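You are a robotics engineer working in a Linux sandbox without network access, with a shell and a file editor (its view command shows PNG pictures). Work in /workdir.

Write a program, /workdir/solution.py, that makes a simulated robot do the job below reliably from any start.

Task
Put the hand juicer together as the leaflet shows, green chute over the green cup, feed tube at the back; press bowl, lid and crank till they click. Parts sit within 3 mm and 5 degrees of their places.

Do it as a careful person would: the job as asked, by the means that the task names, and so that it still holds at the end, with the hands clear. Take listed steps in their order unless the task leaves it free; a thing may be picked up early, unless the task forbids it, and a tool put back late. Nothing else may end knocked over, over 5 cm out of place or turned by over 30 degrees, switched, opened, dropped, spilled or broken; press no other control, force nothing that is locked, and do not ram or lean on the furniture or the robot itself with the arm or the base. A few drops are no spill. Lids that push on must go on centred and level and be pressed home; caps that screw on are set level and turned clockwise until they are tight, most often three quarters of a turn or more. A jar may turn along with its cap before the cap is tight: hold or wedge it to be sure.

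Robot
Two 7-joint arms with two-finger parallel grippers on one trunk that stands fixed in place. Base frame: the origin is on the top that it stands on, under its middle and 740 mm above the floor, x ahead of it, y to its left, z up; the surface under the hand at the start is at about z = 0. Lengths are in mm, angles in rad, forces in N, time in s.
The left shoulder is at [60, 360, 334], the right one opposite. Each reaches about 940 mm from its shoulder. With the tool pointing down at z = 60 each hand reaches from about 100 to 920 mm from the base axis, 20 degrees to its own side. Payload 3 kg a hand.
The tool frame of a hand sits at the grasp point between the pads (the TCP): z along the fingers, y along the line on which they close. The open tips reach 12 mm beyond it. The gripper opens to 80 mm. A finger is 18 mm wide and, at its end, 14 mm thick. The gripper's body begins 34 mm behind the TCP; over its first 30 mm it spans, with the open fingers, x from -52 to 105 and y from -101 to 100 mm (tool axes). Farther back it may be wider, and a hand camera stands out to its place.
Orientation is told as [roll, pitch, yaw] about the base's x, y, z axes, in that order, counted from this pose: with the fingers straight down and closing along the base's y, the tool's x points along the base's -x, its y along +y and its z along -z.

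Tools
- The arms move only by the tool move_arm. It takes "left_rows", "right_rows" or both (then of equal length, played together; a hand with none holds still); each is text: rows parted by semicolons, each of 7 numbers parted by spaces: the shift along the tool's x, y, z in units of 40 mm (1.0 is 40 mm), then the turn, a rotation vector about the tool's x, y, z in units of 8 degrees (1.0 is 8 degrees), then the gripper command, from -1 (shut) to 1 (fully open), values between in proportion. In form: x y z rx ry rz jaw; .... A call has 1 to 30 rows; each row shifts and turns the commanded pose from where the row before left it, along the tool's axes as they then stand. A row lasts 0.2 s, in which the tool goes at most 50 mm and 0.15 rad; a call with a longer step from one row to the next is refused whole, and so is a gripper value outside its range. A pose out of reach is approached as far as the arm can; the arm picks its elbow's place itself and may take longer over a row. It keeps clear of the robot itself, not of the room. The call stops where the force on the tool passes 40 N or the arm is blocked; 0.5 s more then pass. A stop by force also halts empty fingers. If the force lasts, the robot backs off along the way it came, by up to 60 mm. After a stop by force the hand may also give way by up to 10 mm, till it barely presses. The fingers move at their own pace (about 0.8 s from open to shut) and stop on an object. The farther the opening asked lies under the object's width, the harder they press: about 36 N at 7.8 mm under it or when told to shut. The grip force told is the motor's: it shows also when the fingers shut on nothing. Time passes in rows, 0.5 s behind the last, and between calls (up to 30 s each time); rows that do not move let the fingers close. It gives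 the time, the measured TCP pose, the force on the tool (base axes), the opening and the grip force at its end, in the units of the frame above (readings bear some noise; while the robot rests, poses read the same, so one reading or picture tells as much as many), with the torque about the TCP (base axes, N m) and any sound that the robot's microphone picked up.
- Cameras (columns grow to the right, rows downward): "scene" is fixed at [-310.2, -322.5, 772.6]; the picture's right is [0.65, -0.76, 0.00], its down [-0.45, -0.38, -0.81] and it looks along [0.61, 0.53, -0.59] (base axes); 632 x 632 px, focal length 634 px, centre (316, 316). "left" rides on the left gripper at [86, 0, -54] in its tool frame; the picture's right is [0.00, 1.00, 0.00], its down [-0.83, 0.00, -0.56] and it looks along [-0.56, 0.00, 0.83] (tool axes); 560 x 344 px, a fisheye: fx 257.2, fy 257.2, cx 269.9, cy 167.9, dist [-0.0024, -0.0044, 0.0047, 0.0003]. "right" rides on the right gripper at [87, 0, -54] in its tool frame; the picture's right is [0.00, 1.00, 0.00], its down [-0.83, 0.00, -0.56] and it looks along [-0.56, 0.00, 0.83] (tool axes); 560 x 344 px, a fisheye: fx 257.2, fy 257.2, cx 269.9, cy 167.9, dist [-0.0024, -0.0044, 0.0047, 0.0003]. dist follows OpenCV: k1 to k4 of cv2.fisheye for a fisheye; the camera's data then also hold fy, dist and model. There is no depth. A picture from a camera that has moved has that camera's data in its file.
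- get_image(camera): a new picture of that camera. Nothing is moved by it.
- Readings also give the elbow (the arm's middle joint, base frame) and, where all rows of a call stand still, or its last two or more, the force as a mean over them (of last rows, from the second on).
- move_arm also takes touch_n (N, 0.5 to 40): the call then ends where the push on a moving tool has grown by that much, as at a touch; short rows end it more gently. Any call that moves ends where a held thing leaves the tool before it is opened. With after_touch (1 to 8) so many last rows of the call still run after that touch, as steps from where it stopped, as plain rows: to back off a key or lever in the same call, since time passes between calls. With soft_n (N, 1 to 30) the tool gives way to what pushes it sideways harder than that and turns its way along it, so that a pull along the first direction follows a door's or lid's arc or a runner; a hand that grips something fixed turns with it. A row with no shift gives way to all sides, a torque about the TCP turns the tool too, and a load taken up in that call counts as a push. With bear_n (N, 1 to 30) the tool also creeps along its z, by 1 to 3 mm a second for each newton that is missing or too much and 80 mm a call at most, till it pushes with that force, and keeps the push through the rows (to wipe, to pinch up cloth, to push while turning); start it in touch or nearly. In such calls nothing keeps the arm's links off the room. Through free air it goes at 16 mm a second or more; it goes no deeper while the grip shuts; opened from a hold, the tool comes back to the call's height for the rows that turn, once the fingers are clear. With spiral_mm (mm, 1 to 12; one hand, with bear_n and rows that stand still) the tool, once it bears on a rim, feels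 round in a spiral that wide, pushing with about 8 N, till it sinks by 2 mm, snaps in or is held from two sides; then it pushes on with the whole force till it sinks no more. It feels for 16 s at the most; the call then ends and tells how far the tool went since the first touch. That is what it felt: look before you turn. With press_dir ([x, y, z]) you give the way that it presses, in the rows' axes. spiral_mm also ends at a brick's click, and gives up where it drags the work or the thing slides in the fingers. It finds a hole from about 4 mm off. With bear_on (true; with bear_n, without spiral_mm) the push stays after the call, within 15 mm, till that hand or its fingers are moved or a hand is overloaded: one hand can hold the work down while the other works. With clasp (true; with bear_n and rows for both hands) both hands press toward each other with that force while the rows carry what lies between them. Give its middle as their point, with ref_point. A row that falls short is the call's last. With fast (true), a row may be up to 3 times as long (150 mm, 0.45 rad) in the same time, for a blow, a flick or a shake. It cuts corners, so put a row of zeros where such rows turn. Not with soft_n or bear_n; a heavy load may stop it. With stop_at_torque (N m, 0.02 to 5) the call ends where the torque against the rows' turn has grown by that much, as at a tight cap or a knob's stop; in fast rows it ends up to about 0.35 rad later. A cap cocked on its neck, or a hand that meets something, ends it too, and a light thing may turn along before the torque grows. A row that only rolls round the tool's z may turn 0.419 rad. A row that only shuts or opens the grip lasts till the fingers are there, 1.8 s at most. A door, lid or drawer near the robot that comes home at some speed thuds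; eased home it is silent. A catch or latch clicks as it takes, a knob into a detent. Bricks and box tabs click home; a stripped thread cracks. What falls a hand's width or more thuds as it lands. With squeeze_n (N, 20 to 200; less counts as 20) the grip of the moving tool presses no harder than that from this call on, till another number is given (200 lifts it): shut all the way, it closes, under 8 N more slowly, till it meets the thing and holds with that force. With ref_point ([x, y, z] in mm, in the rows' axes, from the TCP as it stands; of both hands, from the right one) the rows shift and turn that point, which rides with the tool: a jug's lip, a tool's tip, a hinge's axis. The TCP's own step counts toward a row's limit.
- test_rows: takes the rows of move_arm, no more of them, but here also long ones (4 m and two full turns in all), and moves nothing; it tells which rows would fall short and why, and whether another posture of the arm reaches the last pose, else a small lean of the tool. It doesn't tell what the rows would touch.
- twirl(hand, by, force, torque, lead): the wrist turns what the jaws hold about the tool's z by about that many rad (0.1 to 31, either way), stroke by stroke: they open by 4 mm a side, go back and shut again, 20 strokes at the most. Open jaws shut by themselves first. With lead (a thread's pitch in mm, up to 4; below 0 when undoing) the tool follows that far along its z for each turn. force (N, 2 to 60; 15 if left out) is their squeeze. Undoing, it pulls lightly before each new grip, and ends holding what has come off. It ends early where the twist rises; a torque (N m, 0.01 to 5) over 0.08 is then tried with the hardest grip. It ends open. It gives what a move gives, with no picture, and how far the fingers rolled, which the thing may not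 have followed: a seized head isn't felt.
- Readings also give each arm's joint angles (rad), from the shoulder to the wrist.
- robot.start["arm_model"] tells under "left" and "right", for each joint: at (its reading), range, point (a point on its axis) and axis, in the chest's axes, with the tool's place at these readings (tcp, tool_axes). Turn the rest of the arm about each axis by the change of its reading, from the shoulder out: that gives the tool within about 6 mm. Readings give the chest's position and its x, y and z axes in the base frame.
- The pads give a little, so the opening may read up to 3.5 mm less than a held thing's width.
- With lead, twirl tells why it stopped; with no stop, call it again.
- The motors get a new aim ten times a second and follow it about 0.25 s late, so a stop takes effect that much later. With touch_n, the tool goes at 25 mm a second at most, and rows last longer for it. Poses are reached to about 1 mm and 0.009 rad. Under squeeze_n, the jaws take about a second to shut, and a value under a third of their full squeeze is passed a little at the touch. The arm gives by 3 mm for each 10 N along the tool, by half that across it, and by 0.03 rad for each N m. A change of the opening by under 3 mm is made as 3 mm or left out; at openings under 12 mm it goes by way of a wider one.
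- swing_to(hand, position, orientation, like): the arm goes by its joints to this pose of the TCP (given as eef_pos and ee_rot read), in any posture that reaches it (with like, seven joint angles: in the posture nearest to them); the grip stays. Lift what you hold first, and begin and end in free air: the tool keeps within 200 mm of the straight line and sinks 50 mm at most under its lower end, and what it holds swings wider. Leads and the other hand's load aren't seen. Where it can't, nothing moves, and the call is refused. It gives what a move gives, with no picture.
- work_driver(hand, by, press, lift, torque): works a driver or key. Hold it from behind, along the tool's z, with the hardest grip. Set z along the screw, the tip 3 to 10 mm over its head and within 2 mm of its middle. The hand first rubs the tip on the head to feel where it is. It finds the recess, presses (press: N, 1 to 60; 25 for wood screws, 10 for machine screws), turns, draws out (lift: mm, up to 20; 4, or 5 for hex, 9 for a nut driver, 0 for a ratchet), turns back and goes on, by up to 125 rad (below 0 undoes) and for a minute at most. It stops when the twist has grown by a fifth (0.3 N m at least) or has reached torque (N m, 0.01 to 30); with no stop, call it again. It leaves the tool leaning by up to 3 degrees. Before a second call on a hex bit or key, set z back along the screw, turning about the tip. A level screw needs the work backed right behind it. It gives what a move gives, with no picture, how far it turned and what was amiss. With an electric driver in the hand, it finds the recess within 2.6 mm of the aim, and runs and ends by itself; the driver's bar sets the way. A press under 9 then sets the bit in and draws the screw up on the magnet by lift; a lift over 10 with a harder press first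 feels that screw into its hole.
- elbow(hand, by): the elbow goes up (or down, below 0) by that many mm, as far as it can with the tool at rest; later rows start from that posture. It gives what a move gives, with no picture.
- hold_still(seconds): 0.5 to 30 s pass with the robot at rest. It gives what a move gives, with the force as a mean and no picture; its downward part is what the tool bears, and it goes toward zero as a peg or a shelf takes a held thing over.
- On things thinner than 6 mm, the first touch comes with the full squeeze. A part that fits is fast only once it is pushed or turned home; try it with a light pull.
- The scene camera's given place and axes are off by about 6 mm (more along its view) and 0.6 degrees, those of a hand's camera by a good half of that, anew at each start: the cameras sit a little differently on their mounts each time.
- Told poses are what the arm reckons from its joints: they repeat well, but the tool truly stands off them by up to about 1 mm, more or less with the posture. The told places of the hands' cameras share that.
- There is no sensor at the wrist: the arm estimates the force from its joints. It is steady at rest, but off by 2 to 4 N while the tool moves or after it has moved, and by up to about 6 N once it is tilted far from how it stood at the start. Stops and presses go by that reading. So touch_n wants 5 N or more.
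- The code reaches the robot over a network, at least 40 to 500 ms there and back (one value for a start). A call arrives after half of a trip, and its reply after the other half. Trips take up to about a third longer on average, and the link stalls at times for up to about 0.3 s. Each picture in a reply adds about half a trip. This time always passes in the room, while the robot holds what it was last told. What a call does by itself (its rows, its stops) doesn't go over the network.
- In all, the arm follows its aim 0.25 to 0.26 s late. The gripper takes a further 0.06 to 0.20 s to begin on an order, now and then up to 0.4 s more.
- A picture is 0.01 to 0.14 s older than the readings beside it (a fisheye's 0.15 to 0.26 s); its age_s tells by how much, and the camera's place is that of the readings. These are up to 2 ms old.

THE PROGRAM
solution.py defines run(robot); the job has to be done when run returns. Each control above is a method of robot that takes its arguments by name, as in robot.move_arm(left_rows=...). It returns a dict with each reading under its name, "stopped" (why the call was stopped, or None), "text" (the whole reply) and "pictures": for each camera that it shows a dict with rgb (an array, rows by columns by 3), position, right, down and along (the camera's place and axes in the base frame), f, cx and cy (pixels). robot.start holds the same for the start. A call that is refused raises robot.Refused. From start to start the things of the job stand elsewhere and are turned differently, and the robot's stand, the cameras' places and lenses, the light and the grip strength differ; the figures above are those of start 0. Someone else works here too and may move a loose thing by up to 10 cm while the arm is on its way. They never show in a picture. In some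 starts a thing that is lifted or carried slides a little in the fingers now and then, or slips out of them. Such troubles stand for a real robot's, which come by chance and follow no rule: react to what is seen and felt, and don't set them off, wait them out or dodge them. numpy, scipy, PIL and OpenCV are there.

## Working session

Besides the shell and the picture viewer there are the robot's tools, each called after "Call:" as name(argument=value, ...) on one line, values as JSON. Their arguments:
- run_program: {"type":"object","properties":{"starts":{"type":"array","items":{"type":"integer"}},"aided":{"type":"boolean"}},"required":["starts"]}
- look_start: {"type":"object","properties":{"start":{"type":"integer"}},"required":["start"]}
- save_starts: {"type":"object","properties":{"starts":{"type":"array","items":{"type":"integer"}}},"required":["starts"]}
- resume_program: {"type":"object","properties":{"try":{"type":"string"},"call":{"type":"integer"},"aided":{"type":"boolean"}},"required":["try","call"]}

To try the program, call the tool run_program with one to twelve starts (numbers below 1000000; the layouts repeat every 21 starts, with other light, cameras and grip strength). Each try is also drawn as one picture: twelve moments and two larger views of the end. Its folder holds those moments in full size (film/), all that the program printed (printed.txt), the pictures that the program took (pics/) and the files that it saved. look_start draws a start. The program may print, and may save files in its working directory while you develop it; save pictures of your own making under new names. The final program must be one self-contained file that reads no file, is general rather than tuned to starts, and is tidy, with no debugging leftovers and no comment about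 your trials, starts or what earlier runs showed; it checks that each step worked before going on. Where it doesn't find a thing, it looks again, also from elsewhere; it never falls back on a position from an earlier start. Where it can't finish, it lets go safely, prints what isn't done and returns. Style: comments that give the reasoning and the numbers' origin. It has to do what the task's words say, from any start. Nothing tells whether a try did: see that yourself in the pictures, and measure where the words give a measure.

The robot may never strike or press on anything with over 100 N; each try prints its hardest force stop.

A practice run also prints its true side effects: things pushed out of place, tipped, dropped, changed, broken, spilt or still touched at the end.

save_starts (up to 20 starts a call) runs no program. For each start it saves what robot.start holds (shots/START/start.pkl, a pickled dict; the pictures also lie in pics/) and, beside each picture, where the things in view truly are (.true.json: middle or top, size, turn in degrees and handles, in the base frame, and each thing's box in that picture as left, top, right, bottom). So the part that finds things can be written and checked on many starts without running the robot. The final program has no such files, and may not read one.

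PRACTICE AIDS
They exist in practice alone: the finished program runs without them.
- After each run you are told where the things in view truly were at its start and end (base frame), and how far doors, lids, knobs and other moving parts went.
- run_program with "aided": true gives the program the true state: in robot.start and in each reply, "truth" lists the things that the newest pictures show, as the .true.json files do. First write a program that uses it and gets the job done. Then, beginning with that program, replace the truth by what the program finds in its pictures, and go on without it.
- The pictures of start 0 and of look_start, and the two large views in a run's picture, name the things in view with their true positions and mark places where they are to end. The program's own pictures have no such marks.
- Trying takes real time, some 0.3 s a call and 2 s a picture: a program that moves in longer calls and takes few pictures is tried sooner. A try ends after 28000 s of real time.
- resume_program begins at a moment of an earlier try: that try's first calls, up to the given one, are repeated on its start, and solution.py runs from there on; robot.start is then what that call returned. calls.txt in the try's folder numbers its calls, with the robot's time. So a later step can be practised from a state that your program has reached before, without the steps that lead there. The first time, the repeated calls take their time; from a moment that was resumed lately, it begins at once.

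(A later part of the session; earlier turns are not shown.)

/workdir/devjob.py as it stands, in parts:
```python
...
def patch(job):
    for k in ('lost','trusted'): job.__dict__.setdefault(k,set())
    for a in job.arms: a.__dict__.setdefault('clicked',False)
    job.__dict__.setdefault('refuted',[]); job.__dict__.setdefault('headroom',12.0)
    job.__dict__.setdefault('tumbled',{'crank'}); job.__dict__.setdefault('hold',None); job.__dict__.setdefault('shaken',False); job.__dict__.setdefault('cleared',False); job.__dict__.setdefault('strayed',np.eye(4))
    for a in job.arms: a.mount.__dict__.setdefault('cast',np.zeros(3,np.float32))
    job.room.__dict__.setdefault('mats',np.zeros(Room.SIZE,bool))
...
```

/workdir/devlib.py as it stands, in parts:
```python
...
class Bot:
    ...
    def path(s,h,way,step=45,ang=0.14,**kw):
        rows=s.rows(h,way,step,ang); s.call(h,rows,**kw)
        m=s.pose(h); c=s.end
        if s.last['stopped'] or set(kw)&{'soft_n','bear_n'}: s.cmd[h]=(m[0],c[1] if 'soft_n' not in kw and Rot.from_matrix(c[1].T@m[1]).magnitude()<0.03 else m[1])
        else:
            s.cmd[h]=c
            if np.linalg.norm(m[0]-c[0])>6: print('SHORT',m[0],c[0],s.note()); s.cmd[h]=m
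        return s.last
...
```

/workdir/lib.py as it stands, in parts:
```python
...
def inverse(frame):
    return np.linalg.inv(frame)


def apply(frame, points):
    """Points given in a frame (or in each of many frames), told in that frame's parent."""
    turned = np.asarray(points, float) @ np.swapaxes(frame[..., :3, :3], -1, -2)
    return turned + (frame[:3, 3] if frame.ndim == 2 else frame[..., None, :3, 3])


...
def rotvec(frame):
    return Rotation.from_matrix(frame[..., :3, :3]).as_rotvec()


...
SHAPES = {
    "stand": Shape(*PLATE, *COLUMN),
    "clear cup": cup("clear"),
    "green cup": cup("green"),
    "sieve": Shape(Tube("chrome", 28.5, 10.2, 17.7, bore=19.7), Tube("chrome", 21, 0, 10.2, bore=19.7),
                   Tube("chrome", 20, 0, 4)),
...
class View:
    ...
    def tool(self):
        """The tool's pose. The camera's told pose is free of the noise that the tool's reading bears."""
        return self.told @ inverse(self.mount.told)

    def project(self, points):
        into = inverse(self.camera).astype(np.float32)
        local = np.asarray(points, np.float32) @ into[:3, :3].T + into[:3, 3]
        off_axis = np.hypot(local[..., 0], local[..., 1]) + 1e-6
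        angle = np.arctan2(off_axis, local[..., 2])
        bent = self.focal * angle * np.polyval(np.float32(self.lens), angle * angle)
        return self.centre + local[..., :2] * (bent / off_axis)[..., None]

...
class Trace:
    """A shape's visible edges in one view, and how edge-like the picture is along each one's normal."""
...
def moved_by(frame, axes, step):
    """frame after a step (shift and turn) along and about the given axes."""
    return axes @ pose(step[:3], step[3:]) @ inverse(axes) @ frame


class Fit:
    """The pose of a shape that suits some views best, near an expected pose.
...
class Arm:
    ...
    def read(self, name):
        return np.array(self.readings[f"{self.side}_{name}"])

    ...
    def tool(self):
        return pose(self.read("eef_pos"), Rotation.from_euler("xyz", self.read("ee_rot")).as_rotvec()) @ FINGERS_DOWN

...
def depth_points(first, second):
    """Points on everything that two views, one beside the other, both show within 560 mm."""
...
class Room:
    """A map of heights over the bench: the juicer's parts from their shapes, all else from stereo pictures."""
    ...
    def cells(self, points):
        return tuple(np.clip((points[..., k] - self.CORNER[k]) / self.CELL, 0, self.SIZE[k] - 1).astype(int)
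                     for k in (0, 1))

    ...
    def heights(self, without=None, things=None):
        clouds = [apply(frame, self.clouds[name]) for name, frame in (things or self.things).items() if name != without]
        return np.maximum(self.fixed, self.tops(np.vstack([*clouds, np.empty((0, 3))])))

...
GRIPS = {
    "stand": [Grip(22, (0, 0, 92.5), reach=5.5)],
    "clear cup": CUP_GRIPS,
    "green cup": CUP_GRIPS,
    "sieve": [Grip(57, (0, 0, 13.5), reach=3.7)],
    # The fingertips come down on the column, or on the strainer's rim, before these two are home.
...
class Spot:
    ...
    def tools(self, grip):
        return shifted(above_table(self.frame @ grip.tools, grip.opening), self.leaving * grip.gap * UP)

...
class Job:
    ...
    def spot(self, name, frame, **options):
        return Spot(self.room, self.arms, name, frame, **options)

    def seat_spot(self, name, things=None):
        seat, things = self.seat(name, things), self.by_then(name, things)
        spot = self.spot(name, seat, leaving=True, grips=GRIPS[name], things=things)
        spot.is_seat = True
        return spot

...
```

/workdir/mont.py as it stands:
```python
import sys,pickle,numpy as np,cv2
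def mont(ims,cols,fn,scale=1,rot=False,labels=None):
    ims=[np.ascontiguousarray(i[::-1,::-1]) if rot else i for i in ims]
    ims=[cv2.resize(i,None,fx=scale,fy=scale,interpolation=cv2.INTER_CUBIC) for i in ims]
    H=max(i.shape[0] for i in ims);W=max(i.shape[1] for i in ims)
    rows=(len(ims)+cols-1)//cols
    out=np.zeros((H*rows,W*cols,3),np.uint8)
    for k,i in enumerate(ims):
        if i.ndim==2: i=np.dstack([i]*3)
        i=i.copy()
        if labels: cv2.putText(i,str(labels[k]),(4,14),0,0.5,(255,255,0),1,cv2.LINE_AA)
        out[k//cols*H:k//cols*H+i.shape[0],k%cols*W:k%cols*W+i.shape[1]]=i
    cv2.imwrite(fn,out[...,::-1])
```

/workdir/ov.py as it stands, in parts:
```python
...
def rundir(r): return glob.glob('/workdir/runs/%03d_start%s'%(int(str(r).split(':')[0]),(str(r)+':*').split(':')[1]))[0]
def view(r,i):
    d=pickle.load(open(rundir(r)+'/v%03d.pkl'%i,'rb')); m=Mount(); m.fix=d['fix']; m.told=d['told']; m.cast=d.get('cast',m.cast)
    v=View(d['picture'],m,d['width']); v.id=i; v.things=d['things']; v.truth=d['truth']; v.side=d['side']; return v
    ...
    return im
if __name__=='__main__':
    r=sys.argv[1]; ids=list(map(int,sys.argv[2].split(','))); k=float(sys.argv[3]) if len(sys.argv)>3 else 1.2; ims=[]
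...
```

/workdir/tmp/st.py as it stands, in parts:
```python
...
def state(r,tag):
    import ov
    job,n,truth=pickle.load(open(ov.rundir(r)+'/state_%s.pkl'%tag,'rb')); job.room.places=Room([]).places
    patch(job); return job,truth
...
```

View /workdir/tmp/o.png

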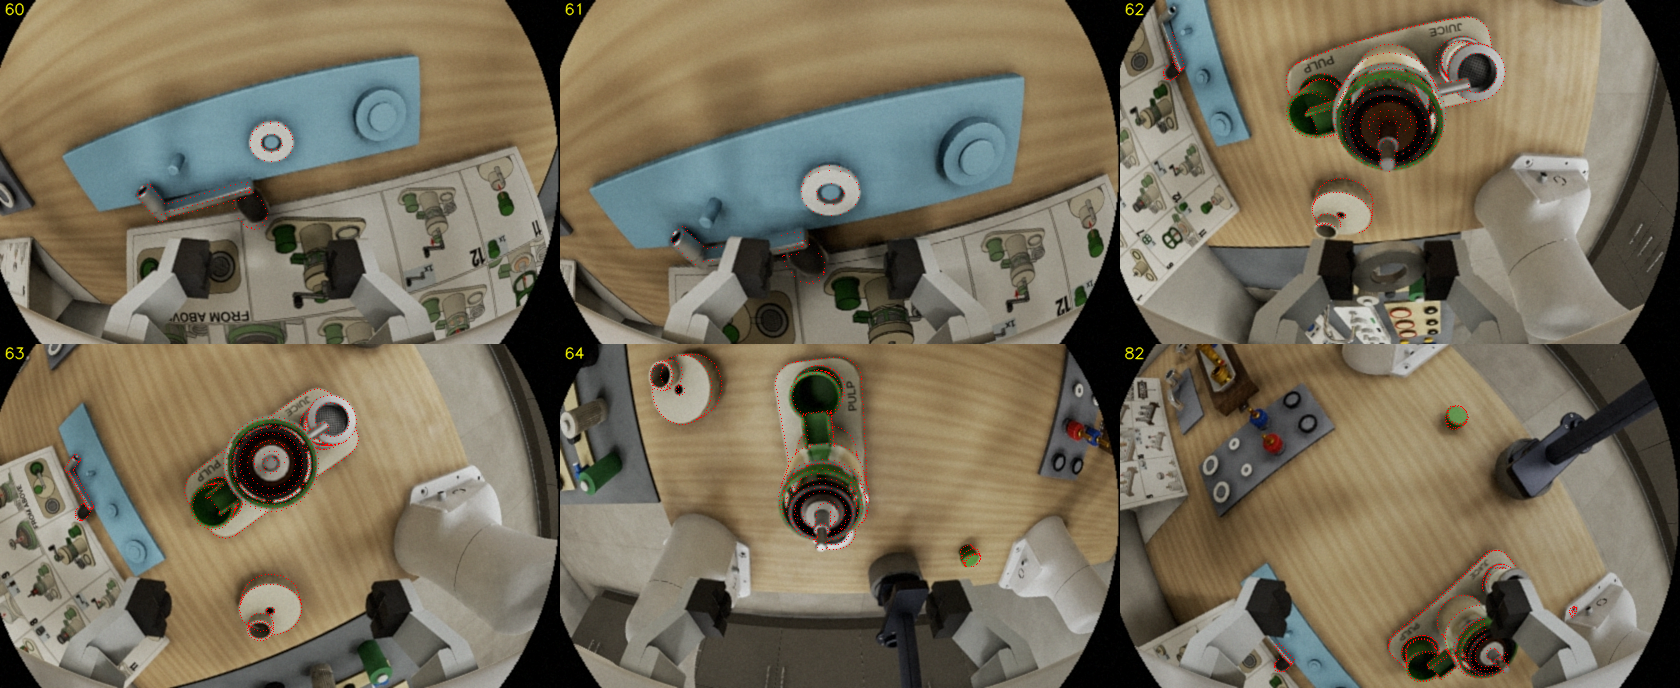

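```bash
cd /workdir && cat > tmp/wh.py <<'E'
import sys,pickle
sys.path.insert(0,'/workdir')
from lib import *
import ov; from mont import mont
f1=lambda a,n=1: ' '.join('%.*f'%(n,x) for x in np.ravel(a))
v=ov.view('43:223',62); sh=SHAPES['washer']; g=GRIPS['washer'][0]
held=inverse(g.tools[0,0]); piv=g.pivots[0]
print('truth in tool',apply(inverse(v.tool),v.truth['washer']['centre']),'nominal',apply(held,sh.middle), v.truth['washer'])
ims=[cv2.resize(v.rgb,None,fx=6,fy=6,interpolation=cv2.INTER_CUBIC)[1380:1860,1250:1950]]
for sw,tip in ((0,0),(0.5,0),(0,-0.3),(0,-0.45),(0.3,-0.3)):
    fr=moved_by(held,piv,[0,0,0,tip,sw,0]); f=Fit([v],sh,fr,[4,.3,4,.15,.12,.004],piv,carried=True)
    m=inverse(piv)@f.frame@inverse(held)@piv
    print(sw,tip,'%.2f'%f.score,f1(m[:3,3]),f1(np.degrees(rotvec(m))))
    im=cv2.resize(v.rgb,None,fx=6,fy=6,interpolation=cv2.INTER_CUBIC)
    for q in Trace(v,sh,v.tool@f.frame,1).pixels: cv2.circle(im,tuple(((q+0.5)*6).astype(int)),1,(255,0,0),-1)
    ims.append(im[1380:1860,1250:1950])
mont(ims,3,'/workdir/tmp/o.png',0.8)
E
python3 tmp/wh.py
```

```text
truth in tool [-0.55202744  0.37065891  4.50040905] nominal [-0.04473903 -0.01198779  5.85      ] {'name': 'white thrust washer', 'centre': [236.0, 136.0, 253.0], 'size': [28.0, 28.0, 4.0], 'yaw': 7.0, 'tilt': 11, 'foot_top_z': [247.0, 258.0]}
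0 0 0.50 1.4 -0.1 2.0 -10.5 -0.0 -0.0
0.5 0 0.68 -7.6 -0.0 -7.3 -6.9 39.5 -1.8
0 -0.3 0.50 1.3 -0.1 2.1 -11.0 -0.1 -0.0
0 -0.45 0.50 1.4 -0.1 2.1 -11.1 -0.1 -0.0
0.3 -0.3 0.51 1.0 -0.1 2.3 -10.5 0.2 -1.6
```

View /workdir/tmp/o.png

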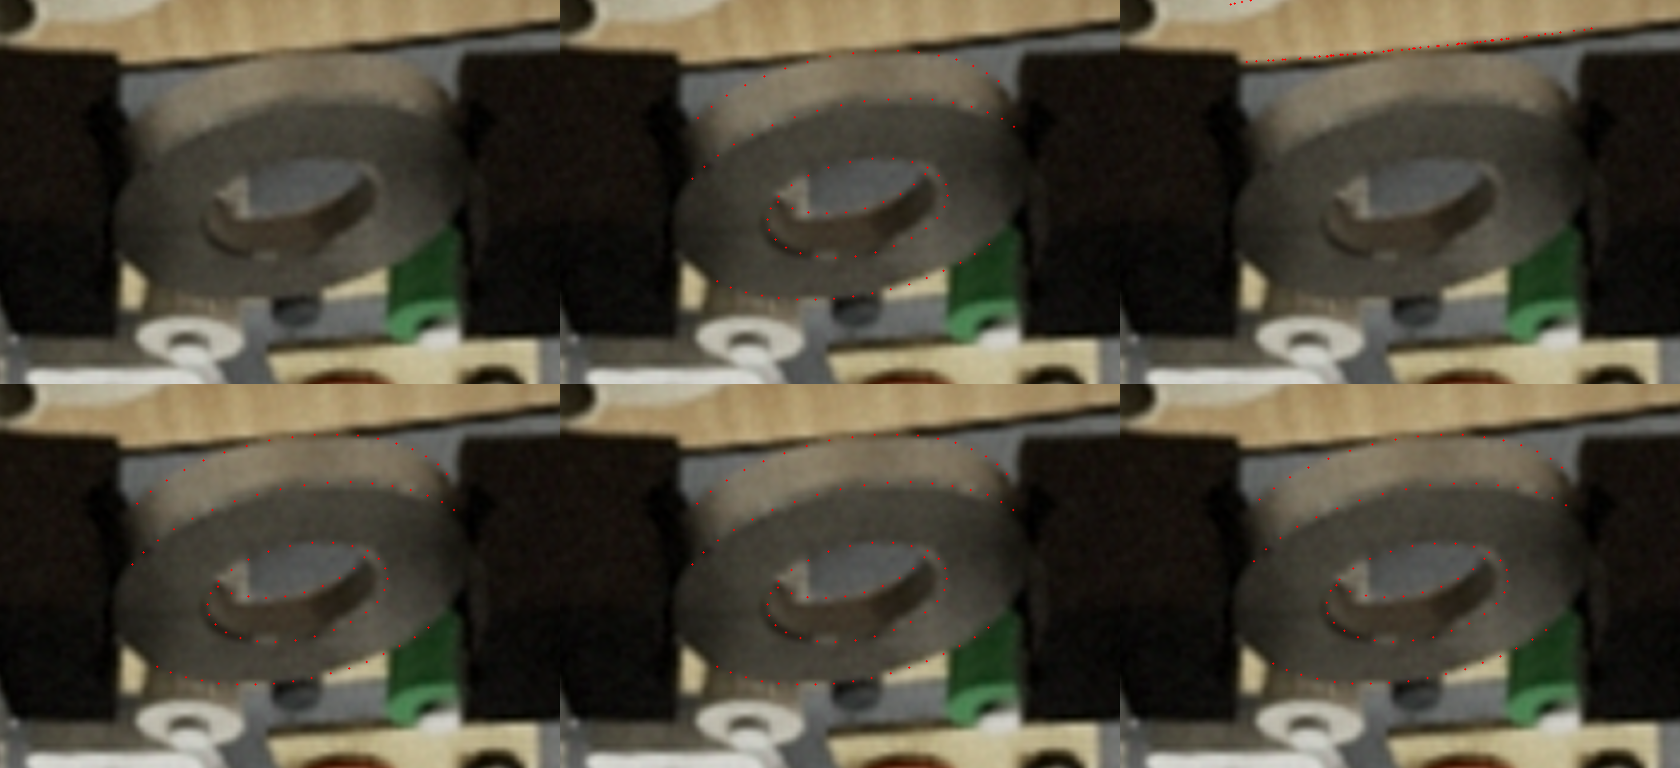

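```bash
cd /workdir && cat > tmp/ih.py <<'E'
import glob,re,numpy as np
for d in sorted(glob.glob('/workdir/runs/0[34]*_start*')):
    if int(d.split('/')[-1][:3])<30: continue
    try: L=open(d+'/log.txt').read().split('\n')
    except: continue
    fits=[]; name=''
    for l in L:
        w=l.split()
        if l.startswith('  plan'): name=w[1]
        if l.startswith('    fit in_hand'):
            s=[float(x) for x in l.split('step')[1].replace('/','').split()]
            s[4]+=np.degrees([0,0,.25,-.25,.5,-.5][len(fits)]) if len(fits)<6 else 0
            fits.append((float(w[4]),np.linalg.norm(s[:3]),np.hypot(s[3],s[4]),w[2],s))
        elif l.startswith('    held'):
            b,m=0,0.08
            for k in range(1,len(fits)):
                if fits[k][0]>fits[b][0]+m: b,m=k,0.04
            def pen(f): return f[0]-0.2*np.radians(f[2])-0.006*f[1]
            c,m=0,0.06
            for k in range(1,len(fits)):
                if pen(fits[k])>pen(fits[c])+m: c,m=k,0.02
            if fits and (b!=c or fits[b][1]>5 or fits[b][2]>12):
                e=l.split('stand')[0].split()[2:5]
                print(d[14:17],d[23:],name,fits[0][3],'was',b,'now',c,' '.join('%d:%.2f(%.0f,%.0f)'%(k,*f[:3]) for k,f in enumerate(fits) if k in(0,1,b,c)),'err',*e)
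            fits=[]
E
python3 tmp/ih.py
```

```text
030 86 washer [71] was 1 now 1 0:0.25(1,0) 1:0.56(1,18) err 0.1 -0.8 -1.3
030 87 crank [31] was 1 now 2 0:0.50(1,0) 1:0.59(2,8) 2:0.59(2,1) err 0.9 0.9 -1.2
030 87 crank [32] was 1 now 0 0:0.47(2,1) 1:0.55(3,7) err 0.4 -0.1 2.8
034 132 auger [61] was 0 now 1 0:0.51(1,1) 1:0.59(3,1) err -0.3 2.9 -0.3
034 132 washer [65] was 2 now 2 0:0.21(0,0) 1:0.28(5,15) 2:0.39(2,18) err 0.7 0.3 -4.3
034 132 crank [90] was 1 now 2 0:0.35(1,0) 1:0.46(9,2) 2:0.46(10,0) err -0.3 -1.7 2.7
034 135 sieve [30] was 1 now 0 0:0.59(1,0) 1:0.67(4,2) err -3.6 -1.7 0.5
035 159 auger [58] was 0 now 2 0:0.51(1,1) 1:0.58(4,0) 2:0.59(4,0) err -0.9 0.1 1.9
035 159 crank [95] was 2 now 2 0:0.42(1,0) 1:0.51(5,3) 2:0.59(4,13) err -0.1 -2.2 -2.0
035 160 crank [100] was 1 now 0 0:0.58(2,1) 1:0.67(3,6) err -1.4 -3.9 -13.1
035 165 washer [68] was 5 now 0 0:0.26(1,0) 1:0.33(4,1) 5:0.35(8,38) err 1.7 -7.8 -3.1
035 165 washer [70] was 2 now 0 0:0.30(1,0) 1:0.36(5,5) 2:0.42(3,32) err 1.5 -8.9 -3.8
036 182 crank [79] was 0 now 3 0:0.31(1,0) 1:0.39(8,3) 3:0.39(1,5) err -2.5 -9.7 -0.2
036 182 crank [80] was 1 now 2 0:0.18(1,0) 1:0.51(15,2) 2:0.52(13,1) err 1.2 -0.2 0.8
037 176 crank [3] was 1 now 3 0:0.43(3,0) 1:0.52(7,3) 3:0.53(7,4) err 1.3 0.2 1.2
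040 176 sieve [14] was 1 now 1 0:0.54(0,1) 1:0.63(5,0) err -2.6 -2.6 -0.9
042 213 clear [20] was 1 now 1 0:0.21(1,0) 1:0.42(15,3) err 0.0 -0.8 -0.2
042 213 crank [79] was 1 now 1 0:0.26(1,1) 1:0.58(2,13) err 1.7 -0.2 0.5
042 214 ring [35] was 0 now 1 0:0.69(1,0) 1:0.76(1,2) err -0.8 0.1 0.6
043 218 crank [82] was 1 now 1 0:0.39(2,1) 1:0.54(9,1) err -1.8 -1.1 3.0
043 219 crank [89] was 1 now 0 0:0.48(1,1) 1:0.57(6,2) err 4.1 -0.7 3.2
043 223 ring [36] was 0 now 1 0:0.63(0,0) 1:0.70(1,2) err 0.1 1.5 1.0
043 223 washer [62] was 4 now 1 0:0.24(1,0) 1:0.52(3,10) 4:0.66(11,40) err -1.2 -9.1 -7.8
```

```bash
cd /workdir && cat > tmp/np.py <<'E'
import sys,pickle
sys.path.insert(0,'/workdir')
import devjob
from lib import *
import lib; lib.sighting=devjob._sight; Fit.__init__=devjob._Fit
import ov
f1=devjob.f1
def load(r,tag):
    job,n,truth=pickle.load(open(ov.rundir(r)+'/state_%s.pkl'%tag,'rb')); job.room.places=Room([]).places; devjob.patch(job); return job
def hmap(job,name=None,fn='/workdir/tmp/o.png'):
    h=job.room.heights(name); im=cv2.applyColorMap(np.uint8(np.clip(h,0,255)),cv2.COLORMAP_TURBO); im[h==0]=0
    im=im[::-1,::-1].copy()
    for n,f in job.things.items():
        i,j=job.room.cells(f[:3,3]); cv2.putText(im,n[:4],(int(819-j),int(519-i)),0,0.35,(255,255,255))
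    cv2.imwrite(fn,cv2.resize(im[30:430],None,fx=2,fy=2,interpolation=cv2.INTER_NEAREST))
if __name__=='__main__':
    job=load(sys.argv[1],sys.argv[2]); name=sys.argv[3]
    a,b=job.spot(name,job.things[name]),job.seat_spot(name)
    for s in (a,b):
        for (arm,g),c in s.costs.items(): print(arm.side,f1(c.min(1),1))
    print([ (arm.side,[f1(s[:3,3],0) for s in arm.snags]) for arm in job.arms])
    hmap(job)
E
python3 tmp/np.py 43:220 pusher pusher; awk '/== pusher/,/refind/' runs/043_start220/log.txt | head -5; head -20 runs/043_start220/log.txt | grep "pusher\|plan"
```

```text
left inf inf inf inf inf inf inf inf inf
right inf inf inf inf inf inf inf inf inf
left 3.8 2.5 2.5 1.1 1.2 1.6 3.5 2.1 6.1
right 0.6 0.8 0.8 1.1 1.1 1.6 3.5 2.3 6.3
[('left', []), ('right', [])]
== pusher call 518 t625 real 1764
  no plan
  !! there is no way to take the pusher
  refind pusher [86, 87] True 593 -28 0 tilt 0.0 err 0.8 0.5 0.8 m0.55/0.68 1s
== pusher call 528 t637 real 1775
  found pusher 591 -29 -0 err -0.7 0.5 0.6
  plan bowl left grip 0 cost 1.8 lean 0.00 0.00 to 461 479 0
```

View /workdir/tmp/o.png

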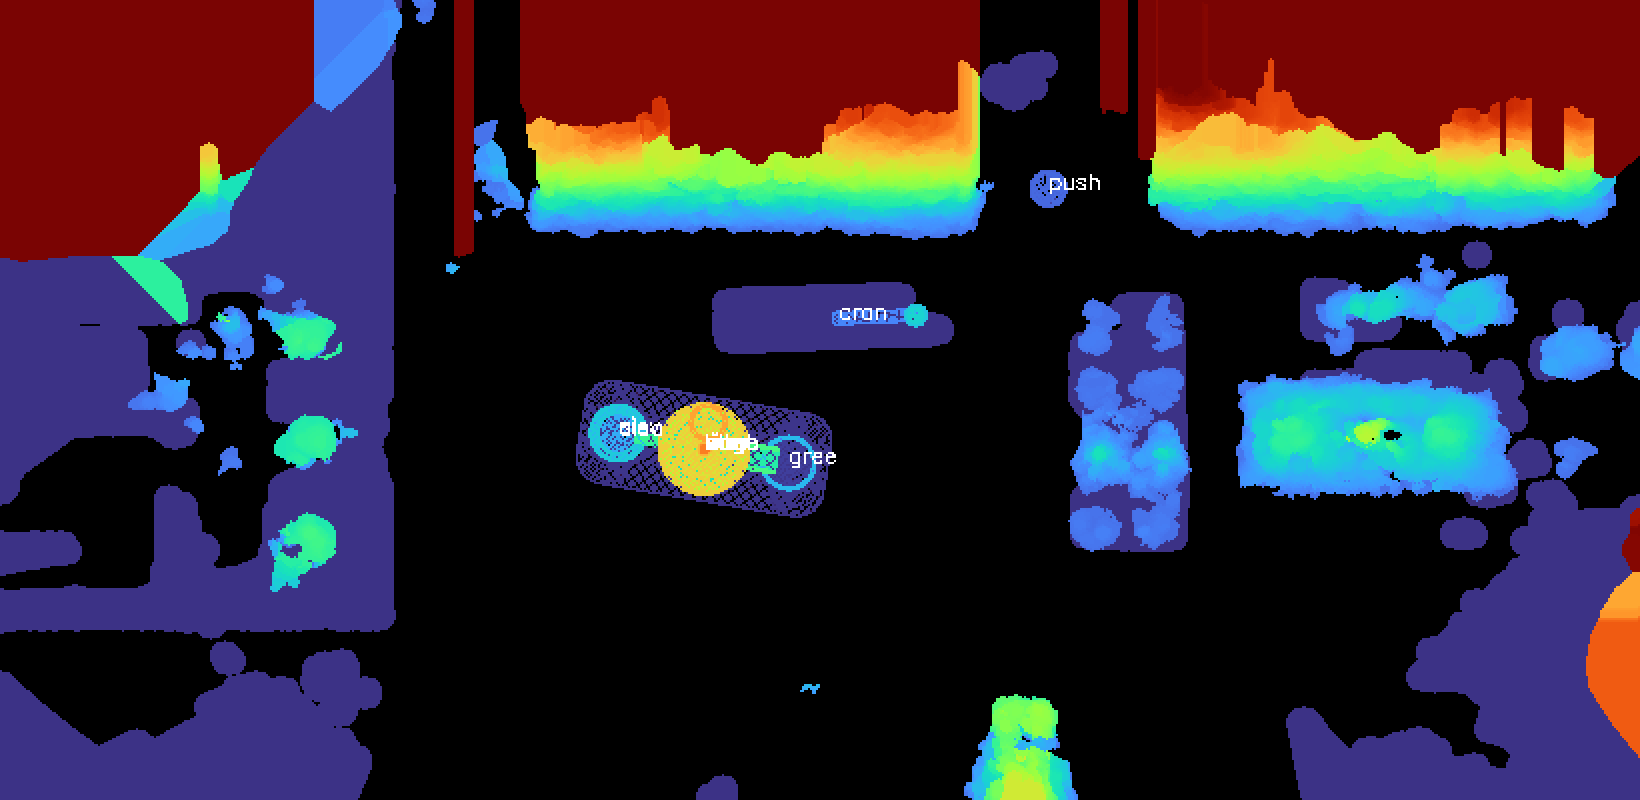

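```bash
cd /workdir && cat > tmp/sp.py <<'E'
from np import *
from mont import mont
job=load('43:220','pusher'); R=job.room
vs=[ov.view('43:220',i) for i in range(18)]
for v in vs: v.mount=job.arms[HANDS.index(v.side)].mount
ims=[]
for k in range(0,18,2):
    c=depth_points(vs[k],vs[k+1]); s=c[(c[:,0]>640)&(c[:,1]>-112)&(c[:,1]<-75)]
    print(k,len(c),len(s),*( [f1(np.percentile(s[:,2],[0,50,100]),0),'tall',(s[:,2]>100).sum(),f1(s[s[:,2]>100].mean(0),0)] if len(s) else []))
    if len(s) and (s[:,2]>100).any():
        im=cv2.resize(vs[k].rgb,None,fx=2,fy=2)
        for q in vs[k].project(s[s[:,2]>100]): cv2.circle(im,tuple((q*2).astype(int)),1,(255,0,0))
        ims.append(im)
ims.append(cv2.resize(ov.view('43:220',86).rgb,None,fx=2,fy=2))
mont(ims,2,'/workdir/tmp/o.png',0.75)
E
cd tmp && python3 sp.py 2>&1 | grep -v Warn
```

```text
  print(k,len(c),len(s),*( [f1(np.percentile(s[:,2],[0,50,100]),0),'tall',(s[:,2]>100).sum(),f1(s[s[:,2]>100].mean(0),0)] if len(s) else []))
  ret = um.true_divide(
0 89145 0
2 133037 0
4 129983 11 2 5 8 tall 0 nan nan nan
6 120327 0
8 56554 0
10 113837 108 -8 0 7 tall 0 nan nan nan
12 124195 954 -15 2 301 tall 298 675 -84 301
14 107594 0
16 110345 0
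```

View /workdir/tmp/o.png

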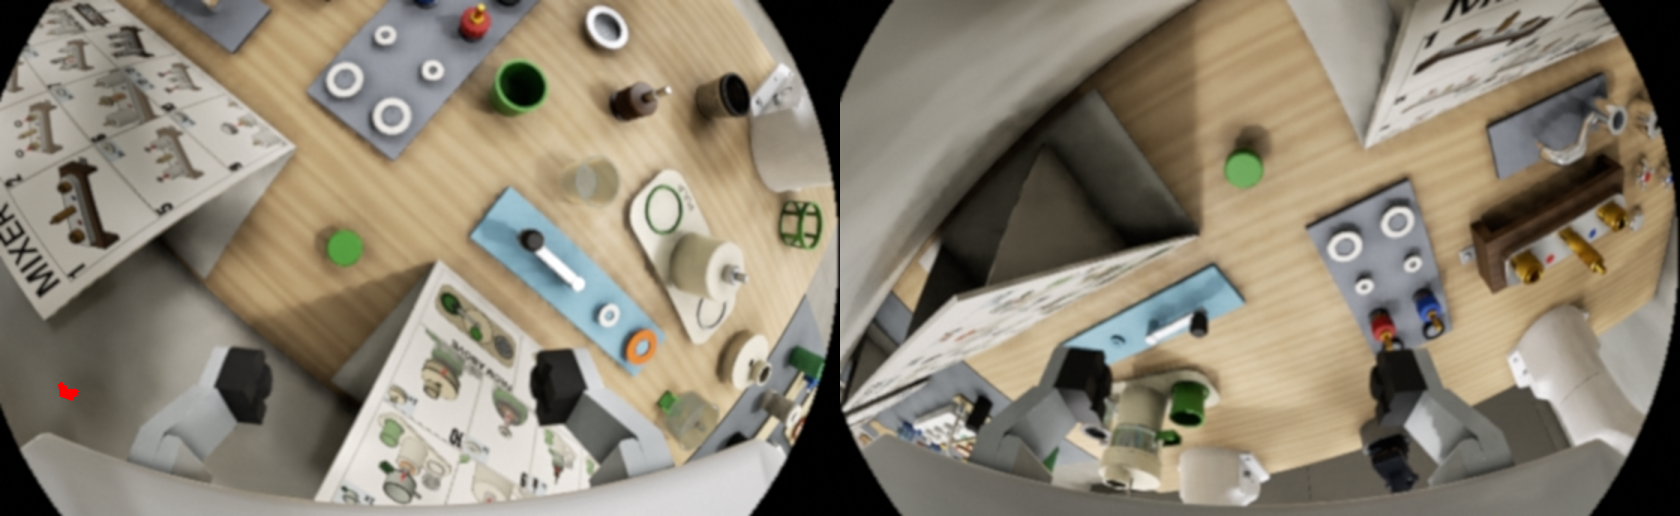

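```bash
cd /workdir && wc -l src/* && cat ed.py && cat tmp/e7.py | head -30
```

```text
   121 src/a_head.py
   218 src/b_shapes.py
    76 src/c_models.py
   309 src/d_view.py
   176 src/e_find.py
   192 src/f_arm.py
   183 src/g_room.py
   286 src/h_plan.py
   806 src/i_job.py
  2367 total
def sub(f,a,b):
    f='/workdir/'+f; t=open(f).read(); assert t.count(a)==1,(f,a,t.count(a)); open(f,'w').write(t.replace(a,b))
def cut(f,a,b,new=''):
    f='/workdir/'+f; t=open(f).read(); assert t.count(a)==1,(f,a,t.count(a)); i=t.index(a); j=t.index(b,i) if b else len(t); open(f,'w').write(t[:i]+new+t[j:])
import sys; sys.path.insert(0,'/workdir')
from ed import *
B,C,D,E_,F,G,H,I=['src/'+n+'.py' for n in 'b_shapes c_models d_view e_find f_arm g_room h_plan i_job'.split()]
sub(E_,'''def sighting(views, name, frame, doubt=2.0, others=(), tumbled=False):
    """A resting thing fitted near a pose (doubt: how near, in mm), with merit telling how surely it is that."""
''','''def sighting(views, name, frame, doubt=2.0, others=(), tumbled=False, alone=False):
    """A resting thing fitted near a pose (doubt: how near, in mm), with merit telling how surely it is that.
    With alone, there is nothing about for it to lean on."""
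''')
sub(E_,'''        # A picture from above hardly shows a slope, so the thing is taken to lie flat if that suits as well.
        for rest in (settled(shape, near) for near in (frame, free.frame) if tumbled):
            if rest is not None and (flat := fit_near(rest, 0.004)).score > fit.score - 0.05 * (fit is free):
''','''        # A picture from above hardly shows a slope, so the thing is taken to lie flat if that suits nearly as
        # well. A false slope can gain 0.1, by hiding a steel face that mirrors the wood.
        allowance = 0.15 if alone else 0.05
        for rest in (settled(shape, near) for near in (frame, free.frame) if tumbled):
            if rest is not None and (flat := fit_near(rest, 0.004)).score > fit.score - allowance * (fit is free):
''')
sub(G,'''    def detour(self, name, frame):''','''    def is_alone(self, name):
        """Whether nothing else comes within 10 mm of a part."""
        return not self.heights(without=name)[self.footprint([name], 10)].any()

    def detour(self, name, frame):''')
sub(I,'''            fit = sighting(self.unclaimed(name, views), name, self.things[name], doubt, self.others(name), tumbled)
''','''            fit = sighting(self.unclaimed(name, views), name, self.things[name], doubt, self.others(name),
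                           tumbled, self.room.is_alone(name))
''')
sub(I,'''                if spot.costs[arm, grip][hold.pick] > hold.cost + 1:
''','''                if spot.costs[arm, grip][hold.pick] > hold.cost + 1:
                    # Else the hand might go to and fro between two sides that each make the other look better.
```

```bash
cd /workdir && grep -n "def \|^class " src/i_job* src/g_room*
```

```text
src/i_job.py:40:class Setback(Exception):
src/i_job.py:44:def two(looks):
src/i_job.py:48:class Job:
src/i_job.py:49:    def __init__(self, robot):
src/i_job.py:72:    def load(self, arm):
src/i_job.py:76:    def route(self, arm, goal):
src/i_job.py:87:        def rise(start, end):
src/i_job.py:104:    def approach(self, arm, goal):
src/i_job.py:112:    def travel(self, arm, goal):
src/i_job.py:127:    def park(self, arm):
src/i_job.py:131:    def use(self, arm):
src/i_job.py:138:    def survey(self):
src/i_job.py:155:    def looks(self, name, points):
src/i_job.py:185:    def looks_at(self, name):
src/i_job.py:188:    def look_round(self, name, place):
src/i_job.py:192:    def step_aside(self, arm, tool, maps, by):
src/i_job.py:198:    def middle(self, name):
src/i_job.py:201:    def near(self, name, radius):
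src/i_job.py:204:    def others(self, *names):
src/i_job.py:207:    def unclaimed(self, name, views):
src/i_job.py:211:    def find(self, name, views, places, least=LEAST_MERIT):
src/i_job.py:244:    def locate_juicer(self, views, places, hiding=()):
src/i_job.py:250:        def fit_near(frame, doubt):
src/i_job.py:256:        def is_sure(fit):
src/i_job.py:270:    def check_stand(self, views):
src/i_job.py:275:    def begin(self):
src/i_job.py:287:    def comb(self, name):
src/i_job.py:295:    def recover(self):
src/i_job.py:307:    def confirm(self, name, views, doubt):
src/i_job.py:331:    def mind_neighbours(self, name, view):
src/i_job.py:343:    def seat(self, name, things=None):
src/i_job.py:347:    def by_then(self, name, things=None):
src/i_job.py:352:    def spot(self, name, frame, **options):
src/i_job.py:355:    def seat_spot(self, name, things=None):
src/i_job.py:361:    def within_reach(self, hold, slack):
src/i_job.py:367:    def plan(self, start, goal):
src/i_job.py:385:    def set_aside(self, name, limit=np.inf):
src/i_job.py:405:    def with_stand(self, stand):
src/i_job.py:409:    def hardship(self, names, stand):
src/i_job.py:416:    def make_room(self, name):
src/i_job.py:446:    def grasp(self, hold, frame):
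src/i_job.py:458:    def take(self, hold):
src/i_job.py:462:        def tool(height=0.0):
src/i_job.py:496:    def unpeg(self, before):
src/i_job.py:510:    def in_hand(self):
src/i_job.py:535:    def hand_over(self, carry):
src/i_job.py:555:    def let_go(self):
src/i_job.py:561:    def sight_goal(self, spot):
src/i_job.py:577:    def put(self, last):
src/i_job.py:582:        def tool(height, aside=0.0):
src/i_job.py:586:        def left_to_go():
src/i_job.py:616:    def put_down(self):
src/i_job.py:636:    def carry_out(self, carry):
src/i_job.py:645:    def sits(self, name, views, leeway=1.9):
src/i_job.py:667:    def press(self, name):
src/i_job.py:693:    def clear_the_way(self):
src/i_job.py:704:    def bring(self, name):
src/i_job.py:732:    def hindrances(self, name):
src/i_job.py:743:    def inspect(self):
src/i_job.py:759:    def undone(self):
src/i_job.py:763:    def advance(self, name):
src/i_job.py:769:    def work(self):
src/i_job.py:789:    def finish(self):
src/i_job.py:799:def run(robot):
src/g_room.py:11:def depth_points(first, second):
src/g_room.py:28:class Room:
src/g_room.py:36:    def __init__(self, feet):
src/g_room.py:46:    def cells(self, points):
src/g_room.py:50:    def tops(self, points, blank=0.0):
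src/g_room.py:56:    def footprint(self, names, margin):
src/g_room.py:64:    def warmth(self, view):
src/g_room.py:69:    def learn_ground(self, views):
src/g_room.py:83:    def homeliness(self, point):
src/g_room.py:88:    def learn_heights(self, views):
src/g_room.py:114:    def buried(self, name, frame):
src/g_room.py:119:    def is_alone(self, name):
src/g_room.py:123:    def detour(self, name, frame):
src/g_room.py:131:    def doubt_round(self, name):
src/g_room.py:137:    def heights(self, without=None, things=None):
src/g_room.py:141:    def open_places(self, name, count):
src/g_room.py:151:    def widened(self, heights):
src/g_room.py:154:    def depth(self, tops, points):
src/g_room.py:158:    def gaps(self, points):
src/g_room.py:165:    def crowding(self, maps, fingers, body):
```

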